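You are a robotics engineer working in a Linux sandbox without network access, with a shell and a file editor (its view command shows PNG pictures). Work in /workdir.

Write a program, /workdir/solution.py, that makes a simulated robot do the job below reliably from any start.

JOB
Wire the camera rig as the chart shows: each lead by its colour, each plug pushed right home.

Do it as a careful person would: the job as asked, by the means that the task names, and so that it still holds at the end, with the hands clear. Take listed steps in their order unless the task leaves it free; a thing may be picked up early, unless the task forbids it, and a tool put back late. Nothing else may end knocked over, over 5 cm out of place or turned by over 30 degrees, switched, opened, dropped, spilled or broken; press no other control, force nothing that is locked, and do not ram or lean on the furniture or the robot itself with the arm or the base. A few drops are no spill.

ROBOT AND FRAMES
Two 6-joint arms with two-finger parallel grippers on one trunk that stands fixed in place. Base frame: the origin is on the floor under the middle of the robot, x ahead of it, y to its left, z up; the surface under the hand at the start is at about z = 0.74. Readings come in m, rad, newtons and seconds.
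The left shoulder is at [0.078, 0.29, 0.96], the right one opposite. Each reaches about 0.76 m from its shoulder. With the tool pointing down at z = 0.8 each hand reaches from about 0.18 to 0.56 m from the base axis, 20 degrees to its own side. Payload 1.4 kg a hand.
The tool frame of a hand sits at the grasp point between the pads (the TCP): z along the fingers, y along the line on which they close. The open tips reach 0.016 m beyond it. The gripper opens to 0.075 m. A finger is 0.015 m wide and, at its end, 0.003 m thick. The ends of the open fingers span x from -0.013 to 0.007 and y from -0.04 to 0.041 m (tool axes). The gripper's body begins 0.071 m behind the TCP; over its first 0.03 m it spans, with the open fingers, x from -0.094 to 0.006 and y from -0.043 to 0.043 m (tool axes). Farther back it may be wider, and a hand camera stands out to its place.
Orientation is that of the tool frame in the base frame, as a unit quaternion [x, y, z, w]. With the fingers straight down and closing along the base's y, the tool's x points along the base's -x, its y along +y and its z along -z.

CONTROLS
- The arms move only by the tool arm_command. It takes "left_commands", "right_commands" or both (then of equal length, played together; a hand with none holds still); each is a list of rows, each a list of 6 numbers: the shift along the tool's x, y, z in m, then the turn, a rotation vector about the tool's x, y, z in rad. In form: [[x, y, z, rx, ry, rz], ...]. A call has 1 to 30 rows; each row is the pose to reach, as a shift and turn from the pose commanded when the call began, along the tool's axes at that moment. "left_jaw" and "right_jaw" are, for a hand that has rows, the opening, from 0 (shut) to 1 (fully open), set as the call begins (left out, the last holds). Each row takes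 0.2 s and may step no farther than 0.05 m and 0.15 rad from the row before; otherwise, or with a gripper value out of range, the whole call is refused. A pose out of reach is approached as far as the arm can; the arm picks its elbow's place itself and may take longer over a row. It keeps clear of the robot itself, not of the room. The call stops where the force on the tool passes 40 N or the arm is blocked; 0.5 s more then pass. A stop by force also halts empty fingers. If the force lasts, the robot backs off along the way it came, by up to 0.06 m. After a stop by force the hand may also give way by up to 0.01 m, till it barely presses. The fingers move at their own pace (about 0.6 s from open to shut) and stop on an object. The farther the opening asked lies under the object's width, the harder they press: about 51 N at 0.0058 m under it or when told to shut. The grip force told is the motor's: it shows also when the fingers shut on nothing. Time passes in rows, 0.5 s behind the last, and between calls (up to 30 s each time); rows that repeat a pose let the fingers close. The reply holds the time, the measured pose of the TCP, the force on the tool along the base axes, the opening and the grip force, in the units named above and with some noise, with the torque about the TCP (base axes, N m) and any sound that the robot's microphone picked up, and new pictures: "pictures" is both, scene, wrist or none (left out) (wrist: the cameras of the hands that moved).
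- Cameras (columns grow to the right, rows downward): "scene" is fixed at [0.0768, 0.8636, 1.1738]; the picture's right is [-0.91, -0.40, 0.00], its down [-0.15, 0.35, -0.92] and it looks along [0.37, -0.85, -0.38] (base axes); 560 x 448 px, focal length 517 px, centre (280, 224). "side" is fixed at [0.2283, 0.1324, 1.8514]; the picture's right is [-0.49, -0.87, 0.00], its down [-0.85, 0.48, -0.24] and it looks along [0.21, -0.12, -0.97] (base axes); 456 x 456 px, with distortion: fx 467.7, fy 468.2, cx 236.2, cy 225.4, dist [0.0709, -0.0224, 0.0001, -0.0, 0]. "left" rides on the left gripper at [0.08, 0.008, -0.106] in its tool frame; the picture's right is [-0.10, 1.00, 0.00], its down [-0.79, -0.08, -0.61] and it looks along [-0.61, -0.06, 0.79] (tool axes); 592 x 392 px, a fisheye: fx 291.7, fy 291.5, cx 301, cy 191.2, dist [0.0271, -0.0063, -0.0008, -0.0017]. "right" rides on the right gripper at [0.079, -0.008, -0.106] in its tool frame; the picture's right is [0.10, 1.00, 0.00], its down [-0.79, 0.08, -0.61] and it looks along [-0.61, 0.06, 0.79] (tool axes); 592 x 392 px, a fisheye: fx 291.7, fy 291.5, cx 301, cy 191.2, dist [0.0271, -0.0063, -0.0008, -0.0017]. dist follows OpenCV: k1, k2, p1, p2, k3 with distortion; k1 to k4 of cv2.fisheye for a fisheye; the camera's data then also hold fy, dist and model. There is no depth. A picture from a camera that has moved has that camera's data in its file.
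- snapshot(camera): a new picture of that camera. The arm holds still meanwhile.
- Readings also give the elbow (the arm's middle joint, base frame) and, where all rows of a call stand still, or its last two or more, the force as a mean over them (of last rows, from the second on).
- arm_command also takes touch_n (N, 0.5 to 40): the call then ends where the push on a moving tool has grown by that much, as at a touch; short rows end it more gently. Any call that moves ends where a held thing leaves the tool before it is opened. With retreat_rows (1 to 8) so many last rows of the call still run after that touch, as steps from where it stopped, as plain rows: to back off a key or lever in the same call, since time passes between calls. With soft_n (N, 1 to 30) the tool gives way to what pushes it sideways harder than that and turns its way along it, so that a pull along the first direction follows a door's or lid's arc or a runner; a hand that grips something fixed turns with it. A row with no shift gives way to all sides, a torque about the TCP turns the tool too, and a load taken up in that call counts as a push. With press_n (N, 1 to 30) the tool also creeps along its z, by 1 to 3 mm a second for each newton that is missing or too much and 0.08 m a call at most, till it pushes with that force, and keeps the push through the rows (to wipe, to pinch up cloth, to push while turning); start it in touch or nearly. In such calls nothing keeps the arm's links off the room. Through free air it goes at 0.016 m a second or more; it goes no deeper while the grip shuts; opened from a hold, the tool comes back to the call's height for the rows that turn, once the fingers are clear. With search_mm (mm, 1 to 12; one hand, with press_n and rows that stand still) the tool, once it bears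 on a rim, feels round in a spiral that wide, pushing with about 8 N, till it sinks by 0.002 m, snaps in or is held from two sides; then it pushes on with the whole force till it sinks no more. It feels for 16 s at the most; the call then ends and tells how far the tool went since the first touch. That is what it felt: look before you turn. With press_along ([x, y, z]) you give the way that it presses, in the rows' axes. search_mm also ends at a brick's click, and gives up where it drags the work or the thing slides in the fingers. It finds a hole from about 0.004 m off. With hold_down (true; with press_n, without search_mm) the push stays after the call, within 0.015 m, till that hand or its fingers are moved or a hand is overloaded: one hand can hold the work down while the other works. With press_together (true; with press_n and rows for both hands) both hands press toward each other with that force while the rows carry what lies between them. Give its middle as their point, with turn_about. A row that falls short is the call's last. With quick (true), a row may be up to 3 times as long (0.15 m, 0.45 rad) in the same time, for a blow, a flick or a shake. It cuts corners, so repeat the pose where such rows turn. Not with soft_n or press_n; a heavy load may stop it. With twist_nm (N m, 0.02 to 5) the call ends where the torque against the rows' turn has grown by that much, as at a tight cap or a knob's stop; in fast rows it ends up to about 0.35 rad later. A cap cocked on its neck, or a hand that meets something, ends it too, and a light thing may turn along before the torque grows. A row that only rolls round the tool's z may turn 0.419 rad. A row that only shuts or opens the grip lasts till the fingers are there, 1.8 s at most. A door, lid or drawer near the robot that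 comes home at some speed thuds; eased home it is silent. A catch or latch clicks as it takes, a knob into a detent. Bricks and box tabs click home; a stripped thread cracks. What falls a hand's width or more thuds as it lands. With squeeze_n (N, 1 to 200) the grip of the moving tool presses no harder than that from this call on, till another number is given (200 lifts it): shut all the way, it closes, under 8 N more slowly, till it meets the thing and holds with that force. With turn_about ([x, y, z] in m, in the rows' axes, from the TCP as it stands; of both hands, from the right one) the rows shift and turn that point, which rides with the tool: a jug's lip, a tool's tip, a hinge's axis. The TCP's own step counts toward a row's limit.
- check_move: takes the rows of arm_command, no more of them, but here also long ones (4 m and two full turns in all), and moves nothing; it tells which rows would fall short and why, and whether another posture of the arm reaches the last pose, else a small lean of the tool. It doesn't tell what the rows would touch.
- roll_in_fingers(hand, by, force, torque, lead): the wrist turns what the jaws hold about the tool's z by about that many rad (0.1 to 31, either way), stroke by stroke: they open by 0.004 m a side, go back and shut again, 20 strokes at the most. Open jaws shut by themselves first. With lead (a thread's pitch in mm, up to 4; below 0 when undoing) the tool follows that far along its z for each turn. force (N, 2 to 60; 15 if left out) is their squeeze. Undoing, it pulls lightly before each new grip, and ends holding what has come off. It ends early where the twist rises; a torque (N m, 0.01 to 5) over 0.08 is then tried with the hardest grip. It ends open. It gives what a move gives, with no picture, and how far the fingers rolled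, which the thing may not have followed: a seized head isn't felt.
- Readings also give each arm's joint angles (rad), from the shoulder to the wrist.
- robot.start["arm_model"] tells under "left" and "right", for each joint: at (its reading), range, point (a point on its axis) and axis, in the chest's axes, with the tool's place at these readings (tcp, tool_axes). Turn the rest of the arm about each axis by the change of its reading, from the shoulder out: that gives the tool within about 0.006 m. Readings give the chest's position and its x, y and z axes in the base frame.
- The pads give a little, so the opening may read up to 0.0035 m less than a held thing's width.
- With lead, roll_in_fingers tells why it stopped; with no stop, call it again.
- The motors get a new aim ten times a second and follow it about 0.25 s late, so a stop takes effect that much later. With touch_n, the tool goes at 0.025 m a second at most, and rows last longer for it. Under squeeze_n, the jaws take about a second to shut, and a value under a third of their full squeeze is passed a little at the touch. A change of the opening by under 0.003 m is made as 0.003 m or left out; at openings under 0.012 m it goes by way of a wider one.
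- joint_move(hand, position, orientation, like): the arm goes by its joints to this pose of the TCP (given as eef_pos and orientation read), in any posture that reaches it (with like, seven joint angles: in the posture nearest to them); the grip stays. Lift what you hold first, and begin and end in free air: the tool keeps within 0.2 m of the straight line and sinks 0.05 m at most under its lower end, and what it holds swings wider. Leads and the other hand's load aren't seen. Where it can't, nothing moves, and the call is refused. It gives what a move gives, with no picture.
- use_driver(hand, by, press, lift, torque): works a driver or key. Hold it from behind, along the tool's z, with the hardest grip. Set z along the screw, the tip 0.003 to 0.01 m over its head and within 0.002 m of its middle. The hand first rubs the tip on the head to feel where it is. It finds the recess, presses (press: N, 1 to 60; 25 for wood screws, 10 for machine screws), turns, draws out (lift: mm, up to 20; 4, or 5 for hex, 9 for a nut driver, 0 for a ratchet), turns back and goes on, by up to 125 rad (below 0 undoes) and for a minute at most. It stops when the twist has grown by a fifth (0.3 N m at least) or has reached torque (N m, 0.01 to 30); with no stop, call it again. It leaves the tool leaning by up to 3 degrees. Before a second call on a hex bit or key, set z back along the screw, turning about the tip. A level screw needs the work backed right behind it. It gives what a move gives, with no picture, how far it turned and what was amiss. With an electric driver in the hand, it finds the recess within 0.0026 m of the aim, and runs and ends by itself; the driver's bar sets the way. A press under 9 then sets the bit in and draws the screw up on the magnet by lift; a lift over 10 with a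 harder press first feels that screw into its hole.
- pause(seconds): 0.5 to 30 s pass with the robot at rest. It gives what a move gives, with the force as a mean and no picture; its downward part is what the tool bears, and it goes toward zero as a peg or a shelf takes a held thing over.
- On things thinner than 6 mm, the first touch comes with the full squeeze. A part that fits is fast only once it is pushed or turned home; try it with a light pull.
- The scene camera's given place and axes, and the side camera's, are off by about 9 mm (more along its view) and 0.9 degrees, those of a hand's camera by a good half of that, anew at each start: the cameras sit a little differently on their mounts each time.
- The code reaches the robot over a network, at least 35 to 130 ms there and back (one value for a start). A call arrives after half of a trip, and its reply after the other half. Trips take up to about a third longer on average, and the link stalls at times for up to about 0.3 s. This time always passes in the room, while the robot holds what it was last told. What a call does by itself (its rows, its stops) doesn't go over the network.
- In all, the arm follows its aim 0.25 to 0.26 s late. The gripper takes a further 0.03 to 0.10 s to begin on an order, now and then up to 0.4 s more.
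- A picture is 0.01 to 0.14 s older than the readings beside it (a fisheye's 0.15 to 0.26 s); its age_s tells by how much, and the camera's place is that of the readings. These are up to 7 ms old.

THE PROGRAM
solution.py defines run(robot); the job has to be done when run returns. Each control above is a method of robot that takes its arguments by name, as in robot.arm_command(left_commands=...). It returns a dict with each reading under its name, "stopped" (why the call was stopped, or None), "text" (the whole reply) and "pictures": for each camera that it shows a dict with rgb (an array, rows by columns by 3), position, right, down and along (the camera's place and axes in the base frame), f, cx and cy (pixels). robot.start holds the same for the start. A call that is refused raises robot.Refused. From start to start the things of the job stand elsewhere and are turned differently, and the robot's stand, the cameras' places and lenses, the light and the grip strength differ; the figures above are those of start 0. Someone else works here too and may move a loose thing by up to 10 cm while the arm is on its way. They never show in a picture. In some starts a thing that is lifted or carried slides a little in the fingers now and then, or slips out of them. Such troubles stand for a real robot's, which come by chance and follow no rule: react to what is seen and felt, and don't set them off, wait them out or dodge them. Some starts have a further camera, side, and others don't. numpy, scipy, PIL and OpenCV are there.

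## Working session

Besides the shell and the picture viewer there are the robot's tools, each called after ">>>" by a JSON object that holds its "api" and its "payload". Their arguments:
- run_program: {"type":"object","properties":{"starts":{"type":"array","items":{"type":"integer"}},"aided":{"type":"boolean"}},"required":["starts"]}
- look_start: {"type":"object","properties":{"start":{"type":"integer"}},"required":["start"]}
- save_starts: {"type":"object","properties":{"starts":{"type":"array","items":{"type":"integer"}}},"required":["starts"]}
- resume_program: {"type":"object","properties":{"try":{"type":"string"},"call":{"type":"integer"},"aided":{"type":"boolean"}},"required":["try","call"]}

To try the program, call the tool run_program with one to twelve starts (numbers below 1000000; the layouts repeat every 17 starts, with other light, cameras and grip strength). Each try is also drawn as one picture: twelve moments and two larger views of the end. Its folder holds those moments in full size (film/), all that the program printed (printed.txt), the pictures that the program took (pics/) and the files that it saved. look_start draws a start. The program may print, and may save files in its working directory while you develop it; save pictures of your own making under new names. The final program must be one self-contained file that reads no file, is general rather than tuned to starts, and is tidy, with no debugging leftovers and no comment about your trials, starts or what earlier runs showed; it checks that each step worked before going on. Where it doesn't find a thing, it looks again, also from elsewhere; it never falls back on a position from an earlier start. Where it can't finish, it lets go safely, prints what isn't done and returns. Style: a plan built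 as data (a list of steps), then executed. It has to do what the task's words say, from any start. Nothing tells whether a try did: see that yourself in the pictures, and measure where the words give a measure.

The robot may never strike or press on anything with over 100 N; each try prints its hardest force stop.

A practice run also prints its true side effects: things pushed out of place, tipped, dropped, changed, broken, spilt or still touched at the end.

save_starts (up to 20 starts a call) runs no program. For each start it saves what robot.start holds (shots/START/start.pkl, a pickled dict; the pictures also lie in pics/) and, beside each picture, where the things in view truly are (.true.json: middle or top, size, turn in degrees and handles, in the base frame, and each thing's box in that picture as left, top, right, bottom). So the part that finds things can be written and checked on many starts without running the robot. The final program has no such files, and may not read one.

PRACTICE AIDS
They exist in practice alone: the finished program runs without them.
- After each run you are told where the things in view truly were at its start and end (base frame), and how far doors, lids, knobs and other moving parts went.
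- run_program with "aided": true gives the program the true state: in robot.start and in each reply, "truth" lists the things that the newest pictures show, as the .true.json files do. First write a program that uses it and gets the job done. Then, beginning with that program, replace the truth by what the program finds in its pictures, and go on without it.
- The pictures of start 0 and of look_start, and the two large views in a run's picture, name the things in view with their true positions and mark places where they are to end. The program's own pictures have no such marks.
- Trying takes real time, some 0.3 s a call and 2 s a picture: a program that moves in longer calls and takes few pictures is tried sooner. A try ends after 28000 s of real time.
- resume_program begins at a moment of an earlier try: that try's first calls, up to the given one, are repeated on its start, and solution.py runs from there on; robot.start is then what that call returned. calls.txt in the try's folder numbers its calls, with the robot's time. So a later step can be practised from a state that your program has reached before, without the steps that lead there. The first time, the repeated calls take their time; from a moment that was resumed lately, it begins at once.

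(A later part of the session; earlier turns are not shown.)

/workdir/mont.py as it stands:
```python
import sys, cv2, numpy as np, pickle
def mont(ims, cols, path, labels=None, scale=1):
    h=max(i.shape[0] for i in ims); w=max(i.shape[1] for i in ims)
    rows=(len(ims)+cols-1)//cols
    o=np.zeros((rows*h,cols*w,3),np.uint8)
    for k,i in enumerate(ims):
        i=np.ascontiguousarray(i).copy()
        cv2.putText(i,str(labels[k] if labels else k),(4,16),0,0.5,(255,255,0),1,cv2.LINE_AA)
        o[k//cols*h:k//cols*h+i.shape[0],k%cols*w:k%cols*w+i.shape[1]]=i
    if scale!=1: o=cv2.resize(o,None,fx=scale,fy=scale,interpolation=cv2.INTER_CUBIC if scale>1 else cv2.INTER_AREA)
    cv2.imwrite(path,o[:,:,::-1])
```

View /workdir/runs/052_start431/film.png

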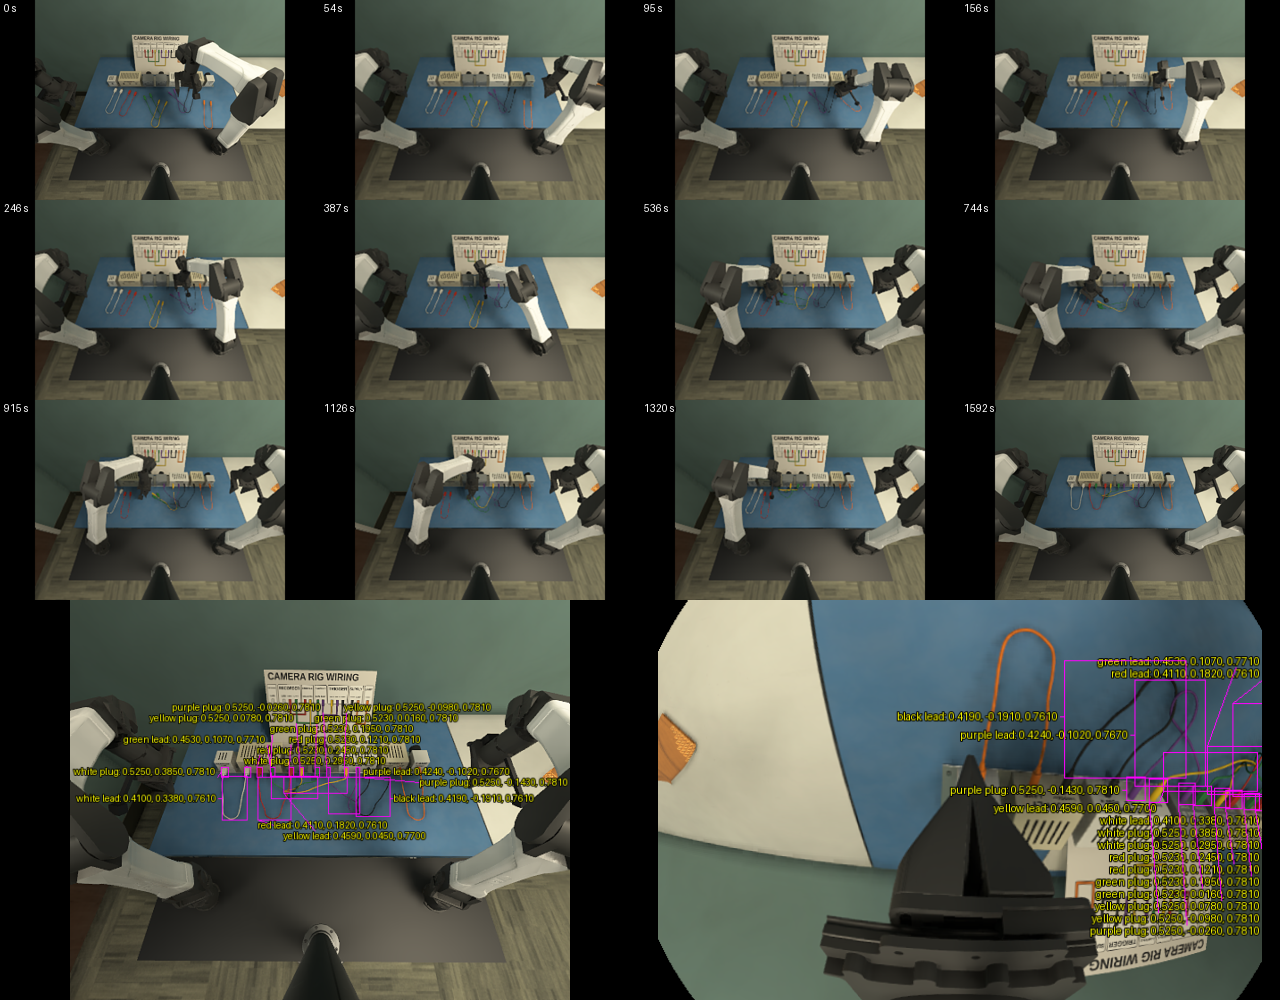

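View /workdir/v/a.png

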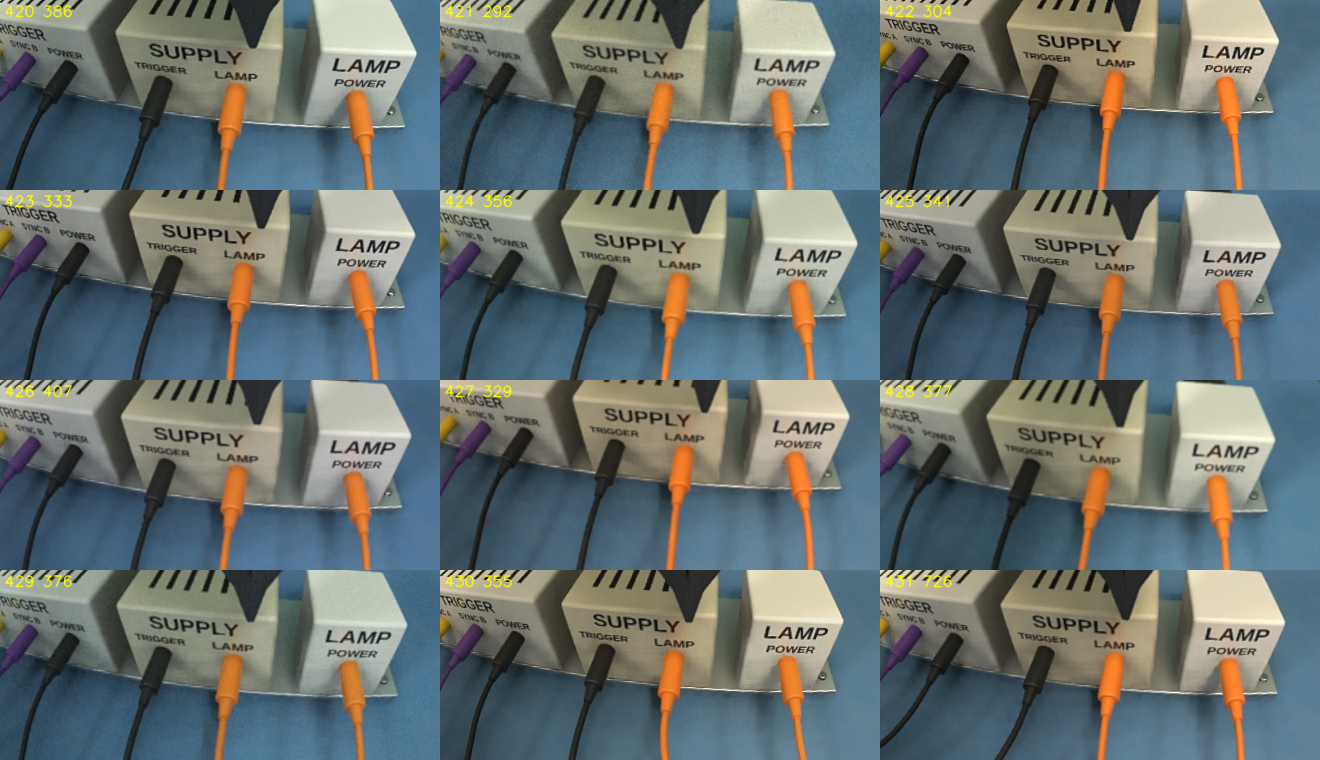

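```bash
cd /workdir && cat pv.py; ls runs/052_start422 runs/052_start422/film; ls runs/052_start422/pics | tail -24; tail -12 runs/052_start422/calls.txt | cut -c1-200
```

```text
"""python pv.py RUN.START:a-b[,c] [-s scale] [-c cols] [-k crop]: pictures of a run's pics folder"""
import sys,glob,os,cv2,numpy as np
from dev import rundir
from mont import mont
a=sys.argv[1:]; opt={'-s':'1','-c':'3','-k':'None'}
for k in opt:
    if k in a: i=a.index(k); opt[k]=a[i+1]; del a[i:i+2]
ims=[];lab=[];crop=eval(opt['-k']); sc=float(opt['-s'])
for x in a:
    run,parts=x.split(':')
    for part in parts.split(','):
        lo,_,hi=part.partition('-')
        for n in range(int(lo),int(hi or lo)+1):
            for f in glob.glob(rundir(run)+f'/pics/{n:03d}_*.png'):
                im=np.rot90(cv2.imread(f)[:,:,::-1],2); im=np.clip(im*(110/max(np.median(im),30)),0,255).astype(np.uint8)
                if crop: im=im[crop[1]:crop[3],crop[0]:crop[2]]
                ims.append(cv2.resize(im,None,fx=sc,fy=sc,interpolation=cv2.INTER_CUBIC if sc>1 else cv2.INTER_AREA)); lab.append(f'{run} {n}')
mont(ims,int(opt['-c']),'v/a.png',lab)
runs/052_start422:
calls.txt
film
film.png
pics
printed.txt
solution.py

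runs/052_start422/film:
00_0s.png
01_25s.png
02_52s.png
03_86s.png
04_114s.png
05_147s.png
06_188s.png
07_236s.png
08_294s.png
09_391s.png
10_489s.png
11_606s.png
288_left.json
288_left.png
290_left.json
290_left.png
291_left.json
291_left.png
292_left.json
292_left.png
296_left.json
296_left.png
297_left.json
297_left.png
298_left.json
298_left.png
299_left.json
299_left.png
300_left.json
300_left.png
301_left.json
301_left.png
303_right.json
303_right.png
304_right.json
304_right.png
250 585.4 s arm_command
251 586.8 s arm_command
252 588.2 s arm_command
253 589.9 s arm_command
254 592.1 s arm_command
255 593.6 s arm_command
256 595.1 s arm_command
257 597.5 s arm_command
258 600.7 s arm_command
259 603.2 s arm_command
260 605.4 s arm_command
261 606.1 s arm_command
```

```bash
cd /workdir && python pv.py 52.422:298-301 52.423:327-330 -c 2 -s 1.1 -k "(0,150,592,392)"; grep -n "snap\|click\|pop" runs/052_start422/calls.txt | head -30; head -5 runs/052_start422/calls.txt
```

```text
1 1.2 s arm_command
2 3.6 s arm_command
3 5.2 s arm_command
4 6.8 s arm_command
5 10.0 s arm_command
```

View /workdir/v/a.png

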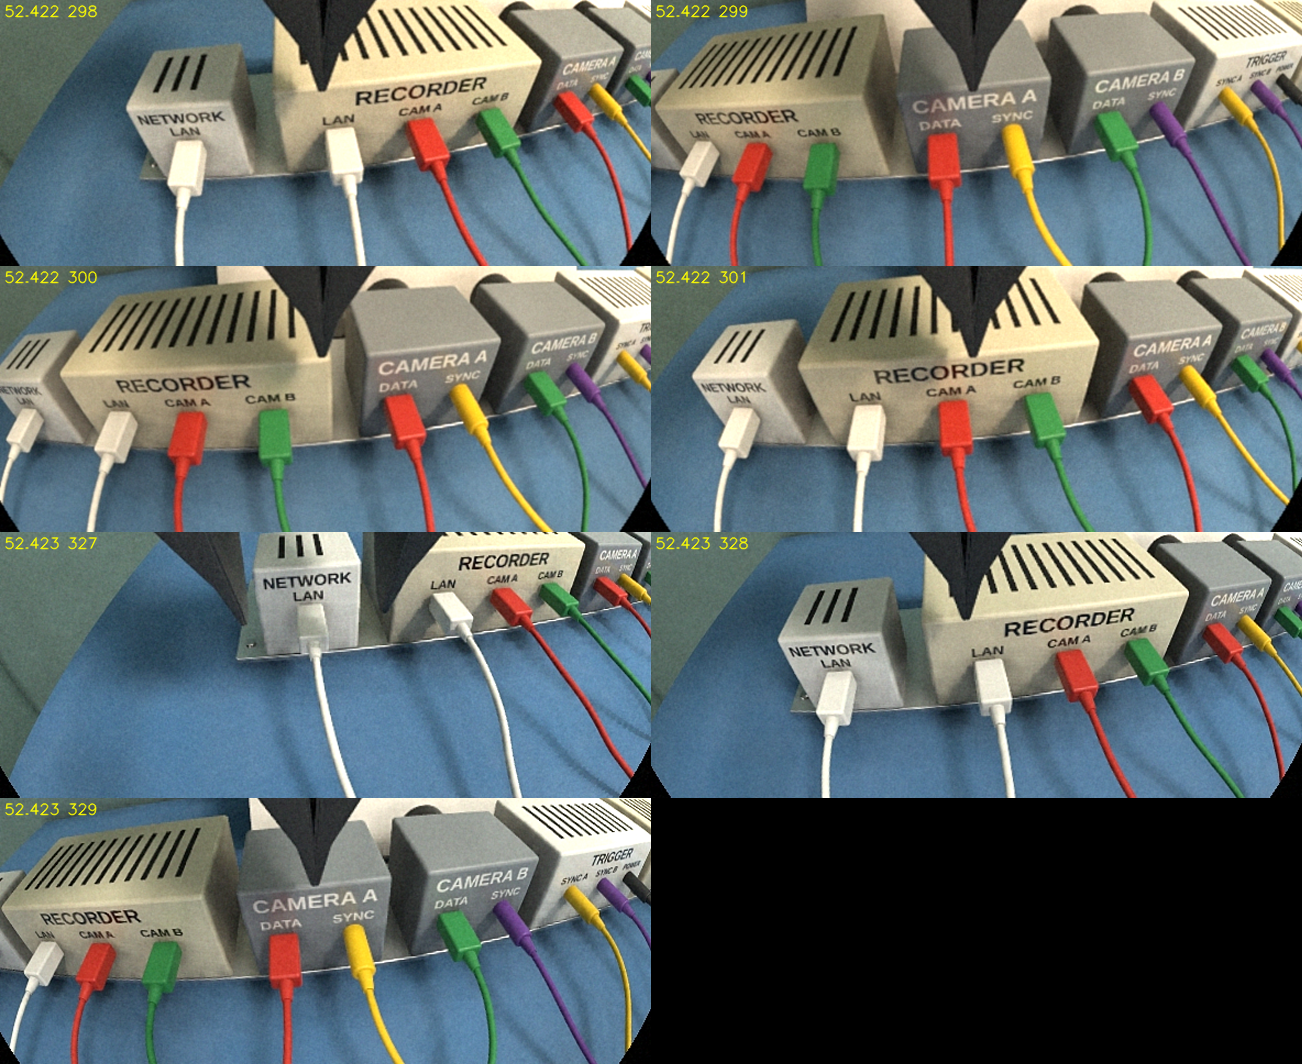

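```bash
cd /workdir && cat pulltest.py; echo ------; cat fresh.py; echo ------; cat build.py; echo -----; cat dev.py | head -80
```

```text
"""python pulltest.py START SOCKET[,SOCKET] -> solution.py that pulls at plugs (for resume at the end of a final run)"""
import sys
from build import source
out=source(True)+f'''
import sys,pickle; sys.path.insert(0,'/workdir')
from dev import D,pp,dd,Rec
def run(robot):
    rec=Rec(robot); D.robot=rec
    now=robot.start; rec.start=pickle.load(open('/workdir/shots/{sys.argv[1]}/start.pkl','rb'))
    job=Job(rec)
    for hand in job.hands.values():
        hand.read(now); hand.aim=hand.q; hand.commanded=hand.chain.forward(hand.q)[0]; hand.adrift=True; hand.resync()
    job.seated=set(SOCKETS)
    job.calibrate('left')
    for socket in {sys.argv[2].split(',')!r}:
        hand,colour=job.hand,job.wiring[socket]
        for shift in (0,-0.03,0.04):
            view=job.look(*job.route(tool_pose((-0.015,socket_pose(socket).p[1]+shift,0.078),0,20*DEG)),jaw=0.0)
            pose=job.plug_in(view,socket)[0]
        print('truth',D.truth(hand,colour))
        grip=Grip(job.shapes[colour]); straight=socket_pose(socket).shifted(pose.p[0])
        job.look(*job.route((straight@grip.tool).shifted(z=0.02)),jaw=grip.jaw)
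        view=job.look(straight@grip.tool,slow=1)
        hand.send([hand.aim]*6,jaw=0.0)
        plug=Plug(colour,job.shapes[colour],straight,1.0,Ground(view))
        plug.held,plug.taken,plug.socket,hand.load=hand.tool.inv()@straight,grip,socket,plug
        for f in (3,5,7,10,14,20):
            if job.push(socket,(-f/2,-f,-f))<0.003: break
        job.release()
'''
open('/workdir/solution.py','w').write(out)
------
"""python fresh.py START [python for after the look round]: a dev solution.py that starts afresh in a resumed state"""
import sys
from build import source
extra=sys.argv[2] if len(sys.argv)>2 else 'pass'
open('/workdir/solution.py','w').write(source(True)+f'''
import sys,pickle; sys.path.insert(0,'/workdir')
from dev import D,pp,dd,harness
_run=run
def run(robot):
    live=robot.start
    def prepare(job,plan):
        for hand in job.hands.values():
            hand.q=hand.motors=np.array(live[hand.side+"_joint angles"])[JOINTS]; hand.read(live)
            hand.aim,hand.commanded,hand.adrift=hand.motors,hand.chain.forward(hand.motors)[0],True
            hand.resync()
        def extra():
            {extra}
        job.extra=extra
        return [("park","left"),("park","right"),("calibrate","left"),("calibrate","right"),("extra",),("wire",)]
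    D.prepare=prepare
    def first(rec):
        rec.start=pickle.load(open('/workdir/shots/{sys.argv[1]}/start.pkl','rb')); _run(rec)
    harness(first,robot)
''')
------
"""python build.py [dev [RUN N] | final] -> solution.py"""
import sys
def source(dev):
    job=open('/workdir/job.py').read().split('\n')[1:]
    lines=open('/workdir/lib.py').read().rstrip('\n').split('\n')+['']+job
    if dev: return '\n'.join(lines)
    return '\n'.join(l for l in lines if not l.endswith('#dev'))
if __name__=='__main__':
    if sys.argv[1]=='final': out=source(False)
    else:
        old=f",'{sys.argv[2]}',{int(sys.argv[3])}" if len(sys.argv)>2 else ''
        out=source(True)+f"\nimport sys; sys.path.insert(0,'/workdir')\nfrom dev import D,pp,dd,harness\n_run=run\ndef run(robot): harness(_run,robot{old})\n"
    open('/workdir/solution.py','w').write(out)
-----
"""Development helpers: recorder, replay, debug views."""
import pickle, glob, os, sys, time, json
import numpy as np, cv2
from scipy.spatial.transform import Rotation
np.set_printoptions(suppress=True,linewidth=250,precision=1,floatmode='fixed')
def pp(P): return np.r_[P.p*1000,np.degrees(Rotation.from_matrix(P.R).as_rotvec())]
def dd(d): return np.r_[d[:3]*1000,np.degrees(d[3:])]
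def notes(r): return [l for l in r['text'].split('\n') if not l.startswith(('left_','right_','chest','t:','left joints','right joints'))]
def pack(r):
    r=dict(r); r['pictures']={k:{**p,'rgb':cv2.imencode('.png',p['rgb'],[cv2.IMWRITE_PNG_COMPRESSION,1])[1]} for k,p in r.get('pictures',{}).items()}
    return r
def unpack(r):
    r=dict(r); r['pictures']={k:{**p,'rgb':cv2.imdecode(p['rgb'],1)} for k,p in r['pictures'].items()}
    return r
def rundir(n):
    a,_,b=str(n).partition('.')
    return glob.glob(f'/workdir/runs/{int(a):03d}_'+(f'start{b}' if b else '*'))[0]
def load(n):
    f=open(rundir(n)+'/log.pkl','rb'); first=pickle.load(f)
    if isinstance(first,tuple): return first
    log=[]
    try:
        while True: log.append(pickle.load(f))
    except (EOFError,pickle.UnpicklingError): return first,log
class Rec:
    """Records calls; replays the first n calls of an earlier run before it goes live."""
    def __init__(s,robot,run=None,n=0):
        s.r=robot; s.log=[]; s.old=[]; s.t=0
        s.Refused=robot.Refused if robot else RuntimeError
        if run is None: s.start=robot.start
        else:
            st,log=load(run); s.start=unpack(st); s.old=log[:n]
        s.f=open('log.pkl','wb') if robot else None
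        s.put(pack(s.start))
    def put(s,x):
        if s.f: pickle.dump(x,s.f); s.f.flush()
    def __getattr__(s,n):
        def g(**k):
            i=len(s.log)
            if i<len(s.old):
                m,k0,r=s.old[i]; assert m==n,(i,m,n); s.put(s.old[i]); s.old[i]=None; r=unpack(r)
            else:
                if s.r is None: raise EOFError
                r=getattr(s.r,n)(**k); s.put((n,k,pack(r)))
            s.log.append(n)
            s.t=r.get('t',s.t); s.last=r
            if r.get('stopped') or r.get('heard') or 'short' in r['text']: D.say('  !!',n,[l[:90] for l in notes(r) if 'so far' not in l])
            return r
        return g
    def save(s): pass
class D:
    robot=None; views=[]; store=False; out=None; cap=650; prepare=None
    @classmethod
    def say(c,*a): print(f'[{len(c.robot.log)}]',*a,file=c.out or sys.stdout,flush=True)
    @classmethod
    def keep(c,tag,view,plugs,*a):
        c.say(tag,*a)
        if c.store and c.store(len(c.robot.log),tag): c.views.append((len(c.robot.log),tag,view,list(plugs)))
    @classmethod
    def truth(c,hand,colour):
        return [(t['centre'],t.get('yaw'),t.get('tilt')) for t in hand.reply.get('truth',[]) if t['name']==colour+' plug' and t['centre'][2]>.76]
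def show(view,plugs=(),scale=2,crop=None,front=None,mask=False,rot=True):
    im=np.clip(view.rgb*1.25,0,255).astype(np.uint8)
    if mask: im[view.open==0]//=2
    im=cv2.resize(im,None,fx=scale,fy=scale,interpolation=cv2.INTER_CUBIC)
    def dots(uv,c,r=0):
        for u in (uv+.5)*scale-.5:
            if np.isfinite(u).all() and abs(u).max()<1e4: cv2.circle(im,(round(u[0]),round(u[1])),r,c,-1)
    for shape,pose in plugs:
        if (view.camera.inv()@pose.p)[2]>.02: dots(view.project(shape.outline(view,pose)[-2]),(0,255,255))
    if front is not None: dots(view.project(front.points),(255,0,0),1)
    if crop is not None:
        x0,y0,x1,y1=[int(c*scale) for c in crop]; im=im[max(y0,0):y1,max(x0,0):x1]
    return np.ascontiguousarray(np.rot90(im,2)) if rot else im
def harness(run,robot,old=None,n=0):
    D.robot=Rec(robot,old,n)
    if robot is not None: D.out=open('out.txt','w')
    import io,contextlib
    buf=io.StringIO()
    try:
```

```bash
cd /workdir && sed -n 690,969p lib.py
```

```text
class Chain:
    """An arm's kinematics in the base frame."""

    def __init__(self, start, side):
        model = start["arm_model"][side]
        chest = Pose(start["chest position"], np.array(start["chest axes"], float).T)
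        self.rest = np.array(model["at"])[JOINTS]
        self.limits = np.array(model["range"])[JOINTS]
        self.points = chest @ np.array(model["point"])[JOINTS]
        axes = np.array(model["axis"])[JOINTS] @ chest.R.T
        self.axes = axes / np.linalg.norm(axes, axis=1)[:, None]
        tool = chest @ Pose(model["tcp"], np.array(model["tool_axes"]).T)
        self.tool = Pose(tool.p, Rotation.from_matrix(tool.R).as_matrix())

    def forward(self, q):
        """The tool's pose and its Jacobian."""
        link, points, axes = Pose(), [], []
        for axis, point, angle in zip(self.axes, self.points, q - self.rest):
            points.append(link @ point)
            axes.append(link.R @ axis)
            turn = rotation(axis * angle)
            link = link @ Pose(point - turn @ point, turn)
        tool = link @ self.tool
        return tool, np.vstack([np.cross(axes, tool.p - np.array(points)).T, np.transpose(axes)])

    def inverse(self, pose, q):
        """Joint angles near q that come as close to pose as the arm can."""
        for _ in range(30):
            tool, slopes = self.forward(q)
            miss = pose.minus(tool)
            if abs(miss).max() < 1e-6:
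                break
            step = np.linalg.solve(slopes.T @ slopes + 1e-5 * np.eye(6), slopes.T @ miss)
            q = np.clip(q + step * min(1, 0.3 / abs(step).max()), *self.limits.T)
        return q


class Hand:
    """One arm with its camera.

    The joints' readings are off by a steady bias and by play that changes as they move;
    a Kalman filter estimates both, and the base's pose in the rig's frame, from pictures.
    """

    PLAY = np.array([2.0, 2.0, 2.0, 3.0, 2.5, 2.5]) * 1e-3
    BACKLASH = np.array([2.8, 1.1, 0.5, 0.5, 0.5, 0.5]) * 1e-3
    FRICTION = np.array([2.8, 13.0, 4.8, 5.0, 5.6, 3.5]) * 1e-3
    STIFFNESS = np.array([80.0, 80.0, 80.0, 10.0, 10.0, 10.0])

    def __init__(self, robot, side, front):
        self.robot, self.side, self.front = robot, side, front
        self.sign = 1 if side == "left" else -1
        self.chain = Chain(robot.start, side)
        self.q = self.motors = self.chain.rest
        self.state = np.zeros(12)
        self.spread = np.diag(np.r_[np.full(6, 0.035), self.PLAY, 0.03, 0.03, 0.02, 0.003, 0.003, 0.06] ** 2)
        self.base = Pose()
        self.sag, self.drag = np.zeros(6), self.FRICTION + self.BACKLASH
        self.lag_spread = np.array([np.diag([0.25 * drag, 0.3 * drag]) ** 2 for drag in self.drag])
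        self.load, self.sounds, self.stopped, self.adrift = None, [], None, False
        self.read(robot.start)
        self.aim, self.commanded = self.q, self.chain.forward(self.q)[0]
        picture = robot.start["pictures"][side]
        axes = Rotation.from_matrix(np.array([picture[k] for k in ("right", "down", "along")]).T)
        self.mount = self.commanded.inv() @ Pose(picture["position"], axes.as_matrix())
        self.table, self.table_tint = TABLE_RGB, tint(TABLE_RGB)

    def read(self, reply, aims=()):
        """Takes in the readings of a reply; aims tell the way that the motors went to get there."""
        self.reply = reply
        reading = Pose(reply[self.side + "_eef_pos"], Rotation.from_quat(reply[self.side + "_orientation"]).as_matrix())
        counts = np.array(reply[self.side + "_joint angles"])[JOINTS]
        tool, slopes = self.chain.forward(counts)
        weights = np.repeat([0.12 * MM, 0.0008], 3) ** -2
        normal = slopes.T @ (weights[:, None] * slopes) + np.eye(6) / 0.0006 ** 2
        motors = counts + np.linalg.solve(normal, slopes.T @ (weights * reading.minus(tool)))
        q, self.motors = self._follow(aims, motors), motors
        kept = np.r_[np.ones(6), np.exp(-abs(q - self.q) / 0.02 - 0.05), np.ones(6)]
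        self.state = self.state * kept[:12]
        self.spread = self.spread * np.outer(kept, kept)
        self.spread[6:12, 6:12] += np.diag(self.PLAY ** 2 * (1 - kept[6:12] ** 2))
        self.spread[:6, :6] += np.eye(6) * 1e-5 * np.linalg.norm(q - self.q)
        self.q = q
        self.width = reply[self.side + "_gripper_width"]
        self.force = self.base.R @ reply.get(self.side + "_mean force", reply[self.side + "_contact_force"])

    def _follow(self, aims, motors):
        """Where the links have come to, as they trail the motors by the gears' backlash."""
        path, friction, q = [self.motors], self.drag - self.BACKLASH, self.q
        for aim in aims:
            path.append(np.clip(path[-1], aim + self.sag - friction, aim + self.sag + friction))
        travel = np.cumsum(abs(np.diff(path, axis=0, prepend=path[:1])), 0)
        for place in (*(path + (motors - path[-1]) * travel / (travel[-1] + 1e-9)), motors):
            q = np.clip(q, place - self.BACKLASH, place + self.BACKLASH)
        return q

    @property
    def bias(self):
        return self.state[:6] + self.state[6:]

    @property
    def tool(self):
        """Where the fingers truly are, in the rig's frame."""
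        return self.base @ self.chain.forward(self.q + self.bias)[0]

    def joints_for(self, pose, near=None):
        """Joint readings at which the fingers are at pose."""
        return self.chain.inverse(self.base.inv() @ pose, (self.q if near is None else near) + self.bias) - self.bias

    def _camera_model(self):
        """The camera's expected pose, and how it changes with the filter's state."""
        tool, slopes = self.chain.forward(self.q + self.bias)
        camera = tool @ self.mount
        slopes[:3] -= skew(camera.p - tool.p) @ slopes[3:]
        slopes = np.vstack([self.base.R @ slopes[:3], self.base.R @ slopes[3:]])
        camera = self.base @ camera
        by_base = np.eye(6)
        by_base[:3, 3:] = -skew(camera.p - self.base.p)
        return camera, np.hstack([slopes, slopes, by_base])

    def sample_table(self, picture, points):
        """Learns what tint this camera gives the table, from points of the table top that are in the picture."""
        view = self.view(picture)
        uv = view.project(points)
        shown = uv[sample(view.free, uv, cv2.INTER_NEAREST) > 0]
        self.table_tint = np.median(tint(sample(softened(picture["rgb"]), shown, cv2.INTER_NEAREST)), 0)

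    def view(self, picture):
        table = table_colour(picture["rgb"], self.table_tint)
        self.table = self.table if table is None else table
        view = View(picture, self.mount, self.width, self.table)
        view.camera = self.tool @ self.mount
        return view

    def sight(self, view, least=6):
        """Corrects the filter by the rig's lettering in view; tells whether enough of it was found."""
        expected, slopes = self._camera_model()
        spread = slopes @ self.spread @ slopes.T
        camera, covariance, patches = self.front.track(view, expected, spread)
        view.patches = patches  #dev
        view.sighted = patches >= least
        if view.sighted:
            gain = self.spread @ slopes.T @ np.linalg.inv(spread)
            for _ in range(3):
                step = gain @ camera.minus(self._camera_model()[0])
                self.state, self.base = self.state + step[:12], self.base.nudged(step[12:])
            self.spread = self.spread - gain @ (spread - covariance) @ gain.T
        view.camera = self.tool @ self.mount
        return view.sighted

    def find_rig(self, view):
        """Looks for the rig anywhere in view; tells whether it was found."""
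        loose, best = np.diag(np.repeat([0.03, 0.05], 3) ** 2), (0, None)
        for rig in self.front.guesses(view, view.camera):
            camera, _, patches = self.front.track(view, rig.inv() @ view.camera, loose, (8, 8, 4, 2))
            best = max(best, (patches, camera), key=lambda item: item[0])
        if best[0] < 16:
            return False
        self.base = Pose(best[1].p - view.camera.p)
        _, slopes = self._camera_model()
        gain = self.spread @ slopes.T @ np.linalg.inv(slopes @ self.spread @ slopes.T)
        for _ in range(5):
            step = gain @ best[1].minus(self._camera_model()[0])
            self.state, self.base = self.state + step[:12], self.base.nudged(step[12:])
        if not self.sight(view):
            self.state, self.base = np.zeros(12), Pose()
        return view.sighted

    def reaches(self, pose, margin=0.01):
        """Whether the arm reaches pose with some room to spare, clear of the trunk and the other arm."""
        wrist = self.base.inv() @ pose @ np.array([0.05, 0, -0.16])
        if wrist[0] < 0.215 or self.sign * wrist[1] < -0.13:
            return False
        outward = pose.p - self.base @ self.chain.points[1]
        far = pose.shifted(*(margin * outward / np.linalg.norm(outward)))
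        q = self.joints_for(far, self.chain.rest)
        miss = far.minus(self.base @ self.chain.forward(q + self.bias)[0])
        return abs(miss).max() < 1e-4 and abs(q[:, None] - self.chain.limits).min() > 0.06 and q[ELBOW] > 0.5

    def send(self, aims, jaw=None, look=False, free=0, **options):
        """Plays joint aims as rows, the first free of them in free air; gives the view at their end if look is set."""
        rows, last = [], self.commanded
        longest = np.array([0.048, 0.145]) * (3 if options.get("quick") else 1)
        for k, aim in enumerate(aims):
            span = self.chain.forward(aim)[0].minus(last)
            n = max(1, int(np.ceil((np.linalg.norm(span.reshape(2, 3), axis=1) / longest).max())))
            rows += [(last.nudged(span * (i + 1) / n), k) for i in range(n)]
            last = rows[-1][0]
        if jaw is not None:
            options[self.side + "_jaw"] = float(np.clip(jaw / 0.075, 0, 1))
        self.stopped = None
        while rows and not self.stopped:
            part, rows = rows[:30], rows[30:]
            steps = [(self.commanded.inv() @ pose).minus(Pose()) for pose, _ in part]
            options[self.side + "_commands"] = [step.tolist() for step in steps]
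            reply = self.robot.arm_command(pictures="wrist" if look and not rows else "none", **options)
            self.aim, self.commanded, short = aims[part[-1][1]], part[-1][0], "out of reach" in reply["text"]
            self.stopped = reply["stopped"] or short
            self.read(reply, [aims[k] for _, k in part if k < free and not self.stopped])
            self.sounds += re.findall(r"[a-z]+", str(reply.get("heard", "")))
        if self.stopped:
            self.aim, self.commanded, self.adrift = self.motors, self.chain.forward(self.motors)[0], True
            if short:
                self.resync()
        if look:
            pictures = (self.robot.snapshot(camera=self.side) if rows else reply)["pictures"]
            return self.view(pictures[self.side])

    def resync(self):
        """A stop leaves the commanded pose known only roughly; this sets it anew. The hand must be in free air."""
        if self.adrift:
            with contextlib.suppress(self.robot.Refused):
                self.read(self.robot.joint_move(
                    hand=self.side, position=self.commanded.p.tolist(),
                    orientation=Rotation.from_matrix(self.commanded.R).as_quat().tolist(),
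                    like=list(self.reply[self.side + "_joint angles"])))
                self.adrift = False

    def heard(self, *sounds):
        """Whether one of these sounds came since they were last asked for."""
        before, self.sounds = self.sounds, [sound for sound in self.sounds if sound not in sounds]
        return before != self.sounds

    def lead_for(self, force, point):
        """How far the joints' aims must lead for the tool to press with force at point."""
        tool, slopes = self.chain.forward(self.q + self.bias)
        force, arm = self.base.R.T @ force, self.base.inv() @ point - tool.p
        return slopes.T @ np.r_[force, np.cross(arm, force)] / self.STIFFNESS

    def _lines(self, waypoints, slow=0):
        """Joint readings along straight lines through poses, leg by leg; the last legs, slow of them, go gently."""
        legs, last = [[self.q]], self.tool
        for i, pose in enumerate(waypoints):
            span, leg = pose.minus(last), legs[-1][-1:]
            stride = 0.005 if i >= len(waypoints) - slow else 0.035
            n = int(np.ceil(max(np.linalg.norm(span[:3]) / stride, np.linalg.norm(span[3:]) / 0.1, 1)))
            for k in range(1, n + 1):
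                leg.append(self.joints_for(last.nudged(span * k / n), leg[-1]))
            legs.append(leg[1:])
            last = pose
        return legs

    def _led(self, path):
        """Aims that lead each joint by its friction along a path of readings."""
        return [q - self.sag + np.clip((q - before) / 5e-4, -1, 1) * self.drag for before, q in zip(path, path[1:])]

    def _play(self, aims, press=None, hold=2, **options):
        """Plays aims in free air and stays at the last; press is a further lead on the joints there."""
        rows = aims + ([] if press is None else [aims[-1] + press / 2, aims[-1] + press])
        return self.send(rows + rows[-1:] * hold, free=len(aims), **options)

    def move(self, *waypoints, slow=0, press=None, **options):
        """Goes in straight lines through poses."""
        legs = self._lines(waypoints, slow)
        path = sum(legs, [])
        view = self._play(self._led(path), press, **options)
        if press is None and not self.adrift:
            moved = (abs(path[-1] - legs[-2][-1]) > 0.008) & (abs(path[-1] - path[-2]) > 5e-4)
            self._learn(self.aim - self.q, np.sign(path[-1] - path[-2]), moved)
        return view

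    def land(self, *waypoints, press=None):
        """Takes a run at the last, short leg, so that the play of every joint is taken up the same way each time."""
        path = sum(self._lines(waypoints[:-2]), [])
        start, goal = (self.joints_for(pose, path[-1]) for pose in waypoints[-2:])
        way = np.where(goal > start, 1, -1)
        swing = start - way * np.maximum(abs(goal - start), 0.007)
        aims = self._led(path) + [swing - self.sag - way * self.drag] * 2
        aims += [start + (goal - start) * share - self.sag + way * self.drag for share in (0, 0, 1 / 3, 2 / 3, 1)]
        return self._play(aims, press, look=True)

    def _learn(self, lag, way, moved):
        """Adapts the sag and friction of the joints that moved to how far they lag."""
        for j in np.flatnonzero(moved):
            slope, spread = np.array([-1.0, way[j]]), self.lag_spread[j] + np.diag([3e-4, 2e-4]) ** 2
            doubt = np.sqrt(slope @ spread @ slope + 0.003 ** 2)
            gain = spread @ slope / doubt ** 2
            step = gain * np.clip(lag[j] - slope @ (self.sag[j], self.drag[j]), -2 * doubt, 2 * doubt)
            self.sag[j], self.drag[j] = self.sag[j] + step[0], max(self.drag[j] + step[1], self.BACKLASH[j] + 0.001)
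            self.lag_spread[j] = spread - np.outer(gain, slope @ spread)
```

>>> {"api": "save_starts", "payload": {"starts": [422]}}

```text
shots/422: start.pkl, pics/000_scene.true.json, pics/000_right.true.json, pics/000_left.true.json, pics/000_side.true.json
```

```bash
cd /workdir && python pulltest.py 422 "RECORDER/CAM B,RECORDER/CAM A" && python -m py_compile solution.py && echo ok
```

```text
ok
```

>>> {"api": "resume_program", "payload": {"try": "052_start422", "call": 261, "aided": true}}

```text
start 422: the program ran to its end; ended at 661 s after 35 calls; force stops 0; side effects: none; picture: runs/054_start422/film.png
truly, at the start (base frame, m): white lead middle [0.393, 0.365, 0.743]; white plug middle [0.481, 0.448, 0.747], turned -59.0 degrees; white plug middle [0.507, 0.406, 0.747], turned -59.0 degrees; red lead middle [0.341, 0.201, 0.744]; red plug middle [0.425, 0.286, 0.746], turned -55.0 degrees; red plug middle [0.449, 0.244, 0.746], turned -60.0 degrees; green lead middle [0.294, 0.115, 0.744]; green plug middle [0.406, 0.137, 0.746], turned -94.0 degrees; green plug middle [0.414, 0.092, 0.746], turned -88.0 degrees; yellow lead middle [0.388, 0.044, 0.744]; yellow plug middle [0.498, 0.097, 0.746], turned -80.0 degrees; yellow plug middle [0.507, 0.047, 0.746], turned -80.0 degrees; purple lead middle [0.364, -0.015, 0.743]; purple plug middle [0.485, -0.019, 0.746], turned -104.0 degrees; purple plug middle [0.473, -0.067, 0.746], turned -104.0 degrees; black lead middle [0.364, -0.19, 0.743]
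truly, at the end (base frame, m): white lead middle [0.41, 0.338, 0.761]; white plug middle [0.525, 0.384, 0.78], turned -89.0 degrees; white plug middle [0.525, 0.295, 0.781], turned -90.0 degrees; red lead middle [0.384, 0.151, 0.751]; red plug middle [0.434, 0.277, 0.746], turned -42.0 degrees; red plug middle [0.523, 0.121, 0.781], turned -90.0 degrees; green lead middle [0.377, 0.049, 0.753]; green plug middle [0.395, 0.196, 0.746], turned -28.0 degrees; green plug middle [0.523, 0.016, 0.781], turned -90.0 degrees; yellow lead middle [0.417, -0.013, 0.762]; yellow plug middle [0.525, 0.079, 0.781], turned -90.0 degrees; yellow plug middle [0.525, -0.098, 0.781], turned -90.0 degrees; purple lead middle [0.411, -0.086, 0.761]; purple plug middle [0.525, -0.026, 0.781], turned -90.0 degrees; purple plug middle [0.525, -0.143, 0.781], turned -90.0 degrees; black lead middle [0.409, -0.229, 0.761]
-0.2]
[8] seat RECORDER/CAM B 12 [-0.8 -0.2 -0.6 -1.4 -1.9  1.7] 0.98 1.0 [-0.8 -0.9]
[9] seat RECORDER/CAM B 18 [-0.6  0.0 -0.6  2.0 -3.4  2.5] 0.97 1.0 [-0.6 -0.7]
[10] seat RECORDER/CAM B 13 [-1.4 -0.1 -0.3 -0.2 -0.9  0.7] 0.89 1.0 [-1.4 -1.5]
truth [([0.522, 0.194, 0.779], -88.0, 94), ([0.523, 0.016, 0.781], -90.0, 91)]
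[14] push -1.5 15 [ 0.6 -0.0  0.2 -0.0 -0.1  0.1] nose [ 6.4 -0.4  0.1] [-0.1  0.1 -0.1] [ 3.8 -0.4 -0.7] [([0.522, 0.195, 0.779], -90.0, 94), ([0.523, 0.016, 0.781], -90.0, 91)] [] 
[15] push -2.5 15 [ 1.8  0.2  0.2 -0.1 -0.4  0.1] nose [ 6.4 -0.4  0.1] [-0.2  0.2 -0.1] [ 5.6 -0.3  1.5] [([0.522, 0.195, 0.779], -90.0, 94), ([0.523, 0.016, 0.781], -90.0, 91)] [] 
[16] push -3.5 15 [ 1.3 -0.2 -0.0 -0.1 -0.3  0.0] nose [ 6.3 -0.4  0.1] [-0.3  0.4 -0.1] [ 6.9 -1.0  0.1] [([0.522, 0.195, 0.779], -90.0, 94), ([0.523, 0.016, 0.781], -90.0, 91)] [] 
[17] push -5.0 15 [ 1.4 -0.4  0.1 -0.1 -0.3  0.1] nose [ 5.1 -0.3 -0.1] [-0.3  0.8 -0.2] [ 8.2 -0.2  1.0] [([0.521, 0.195, 0.779], -90.0, 94), ([0.523, 0.016, 0.781], -90.0, 91)] [] 
[18]   !! arm_command ['heard: pop']
[18] push -7.0 9 [ 1.2  0.2  1.1  0.0 -0.3  0.1] nose [-108.1   14.8  -34.1] [ 2.7 23.5 -1.2] [-2.2  0.7  0.8] [([0.523, 0.016, 0.781], -90.0, 91)] ['pop'] 
[22] seat RECORDER/CAM A 18 [ 0.5 -0.1 -0.8  0.2 -1.2 -0.0] 1.0 1.0 [0.5 0.4]
[23] seat RECORDER/CAM A 19 [ 0.5  0.3 -0.5  1.3 -2.1  0.3] 1.0 1.0 [0.5 0.4]
[24] seat RECORDER/CAM A 13 [-0.2 -0.1 -0.2 -0.0  0.4 -0.5] 0.93 1.0 [-0.2 -0.3]
truth [([0.523, 0.245, 0.781], -90.0, 90), ([0.523, 0.121, 0.781], -90.0, 91)]
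[28] push -1.5 11 [ 0.5  0.5  0.2 -0.0 -0.1  0.1] nose [7.5 0.2 0.2] [-0.1  0.1  0.0] [ 2.6 -0.1  0.6] [([0.523, 0.245, 0.781], -90.0, 90), ([0.523, 0.121, 0.781], -90.0, 91)] ['pop'] 
[29] push -2.5 11 [ 1.4  0.6 -0.1 -0.1 -0.3  0.2] nose [7.4 0.2 0.2] [-0.1  0.2  0.1] [5.5 0.8 0.0] [([0.523, 0.245, 0.781], -90.0, 90), ([0.523, 0.121, 0.781], -90.0, 91)] ['pop'] 
[30] push -3.5 11 [ 0.9 -0.0  0.1 -0.0 -0.2  0.1] nose [7.4 0.3 0.2] [-0.1  0.2  0.0] [ 8.3 -0.8 -0.8] [([0.523, 0.245, 0.781], -90.0, 90), ([0.523, 0.121, 0.781], -90.0, 91)] ['pop'] 
[31] push -5.0 11 [ 1.1 -0.1  0.1 -0.1 -0.3  0.0] nose [5.9 0.3 0.1] [-0.1  0.6  0.0] [9.4 0.0 1.5] [([0.521, 0.245, 0.781], -90.0, 90), ([0.523, 0.121, 0.781], -90.0, 91)] ['pop'] 
[32]   !! arm_command ['heard: pop']
[32] push -7.0 9 [ 0.6  0.2  0.2  0.0 -0.2  0.0] nose [-94.8   9.1 -39.8] [ 1.4 21.7 -0.2] [ 1.1 -1.0  1.3] [([0.523, 0.121, 0.781], -90.0, 91)] ['pop', 'pop']
```

```bash
cd /workdir && python build.py final && cmp solution.py old/final52.py && cmp solution.py runs/052_start420/solution.py && echo same
```

```text
same
```

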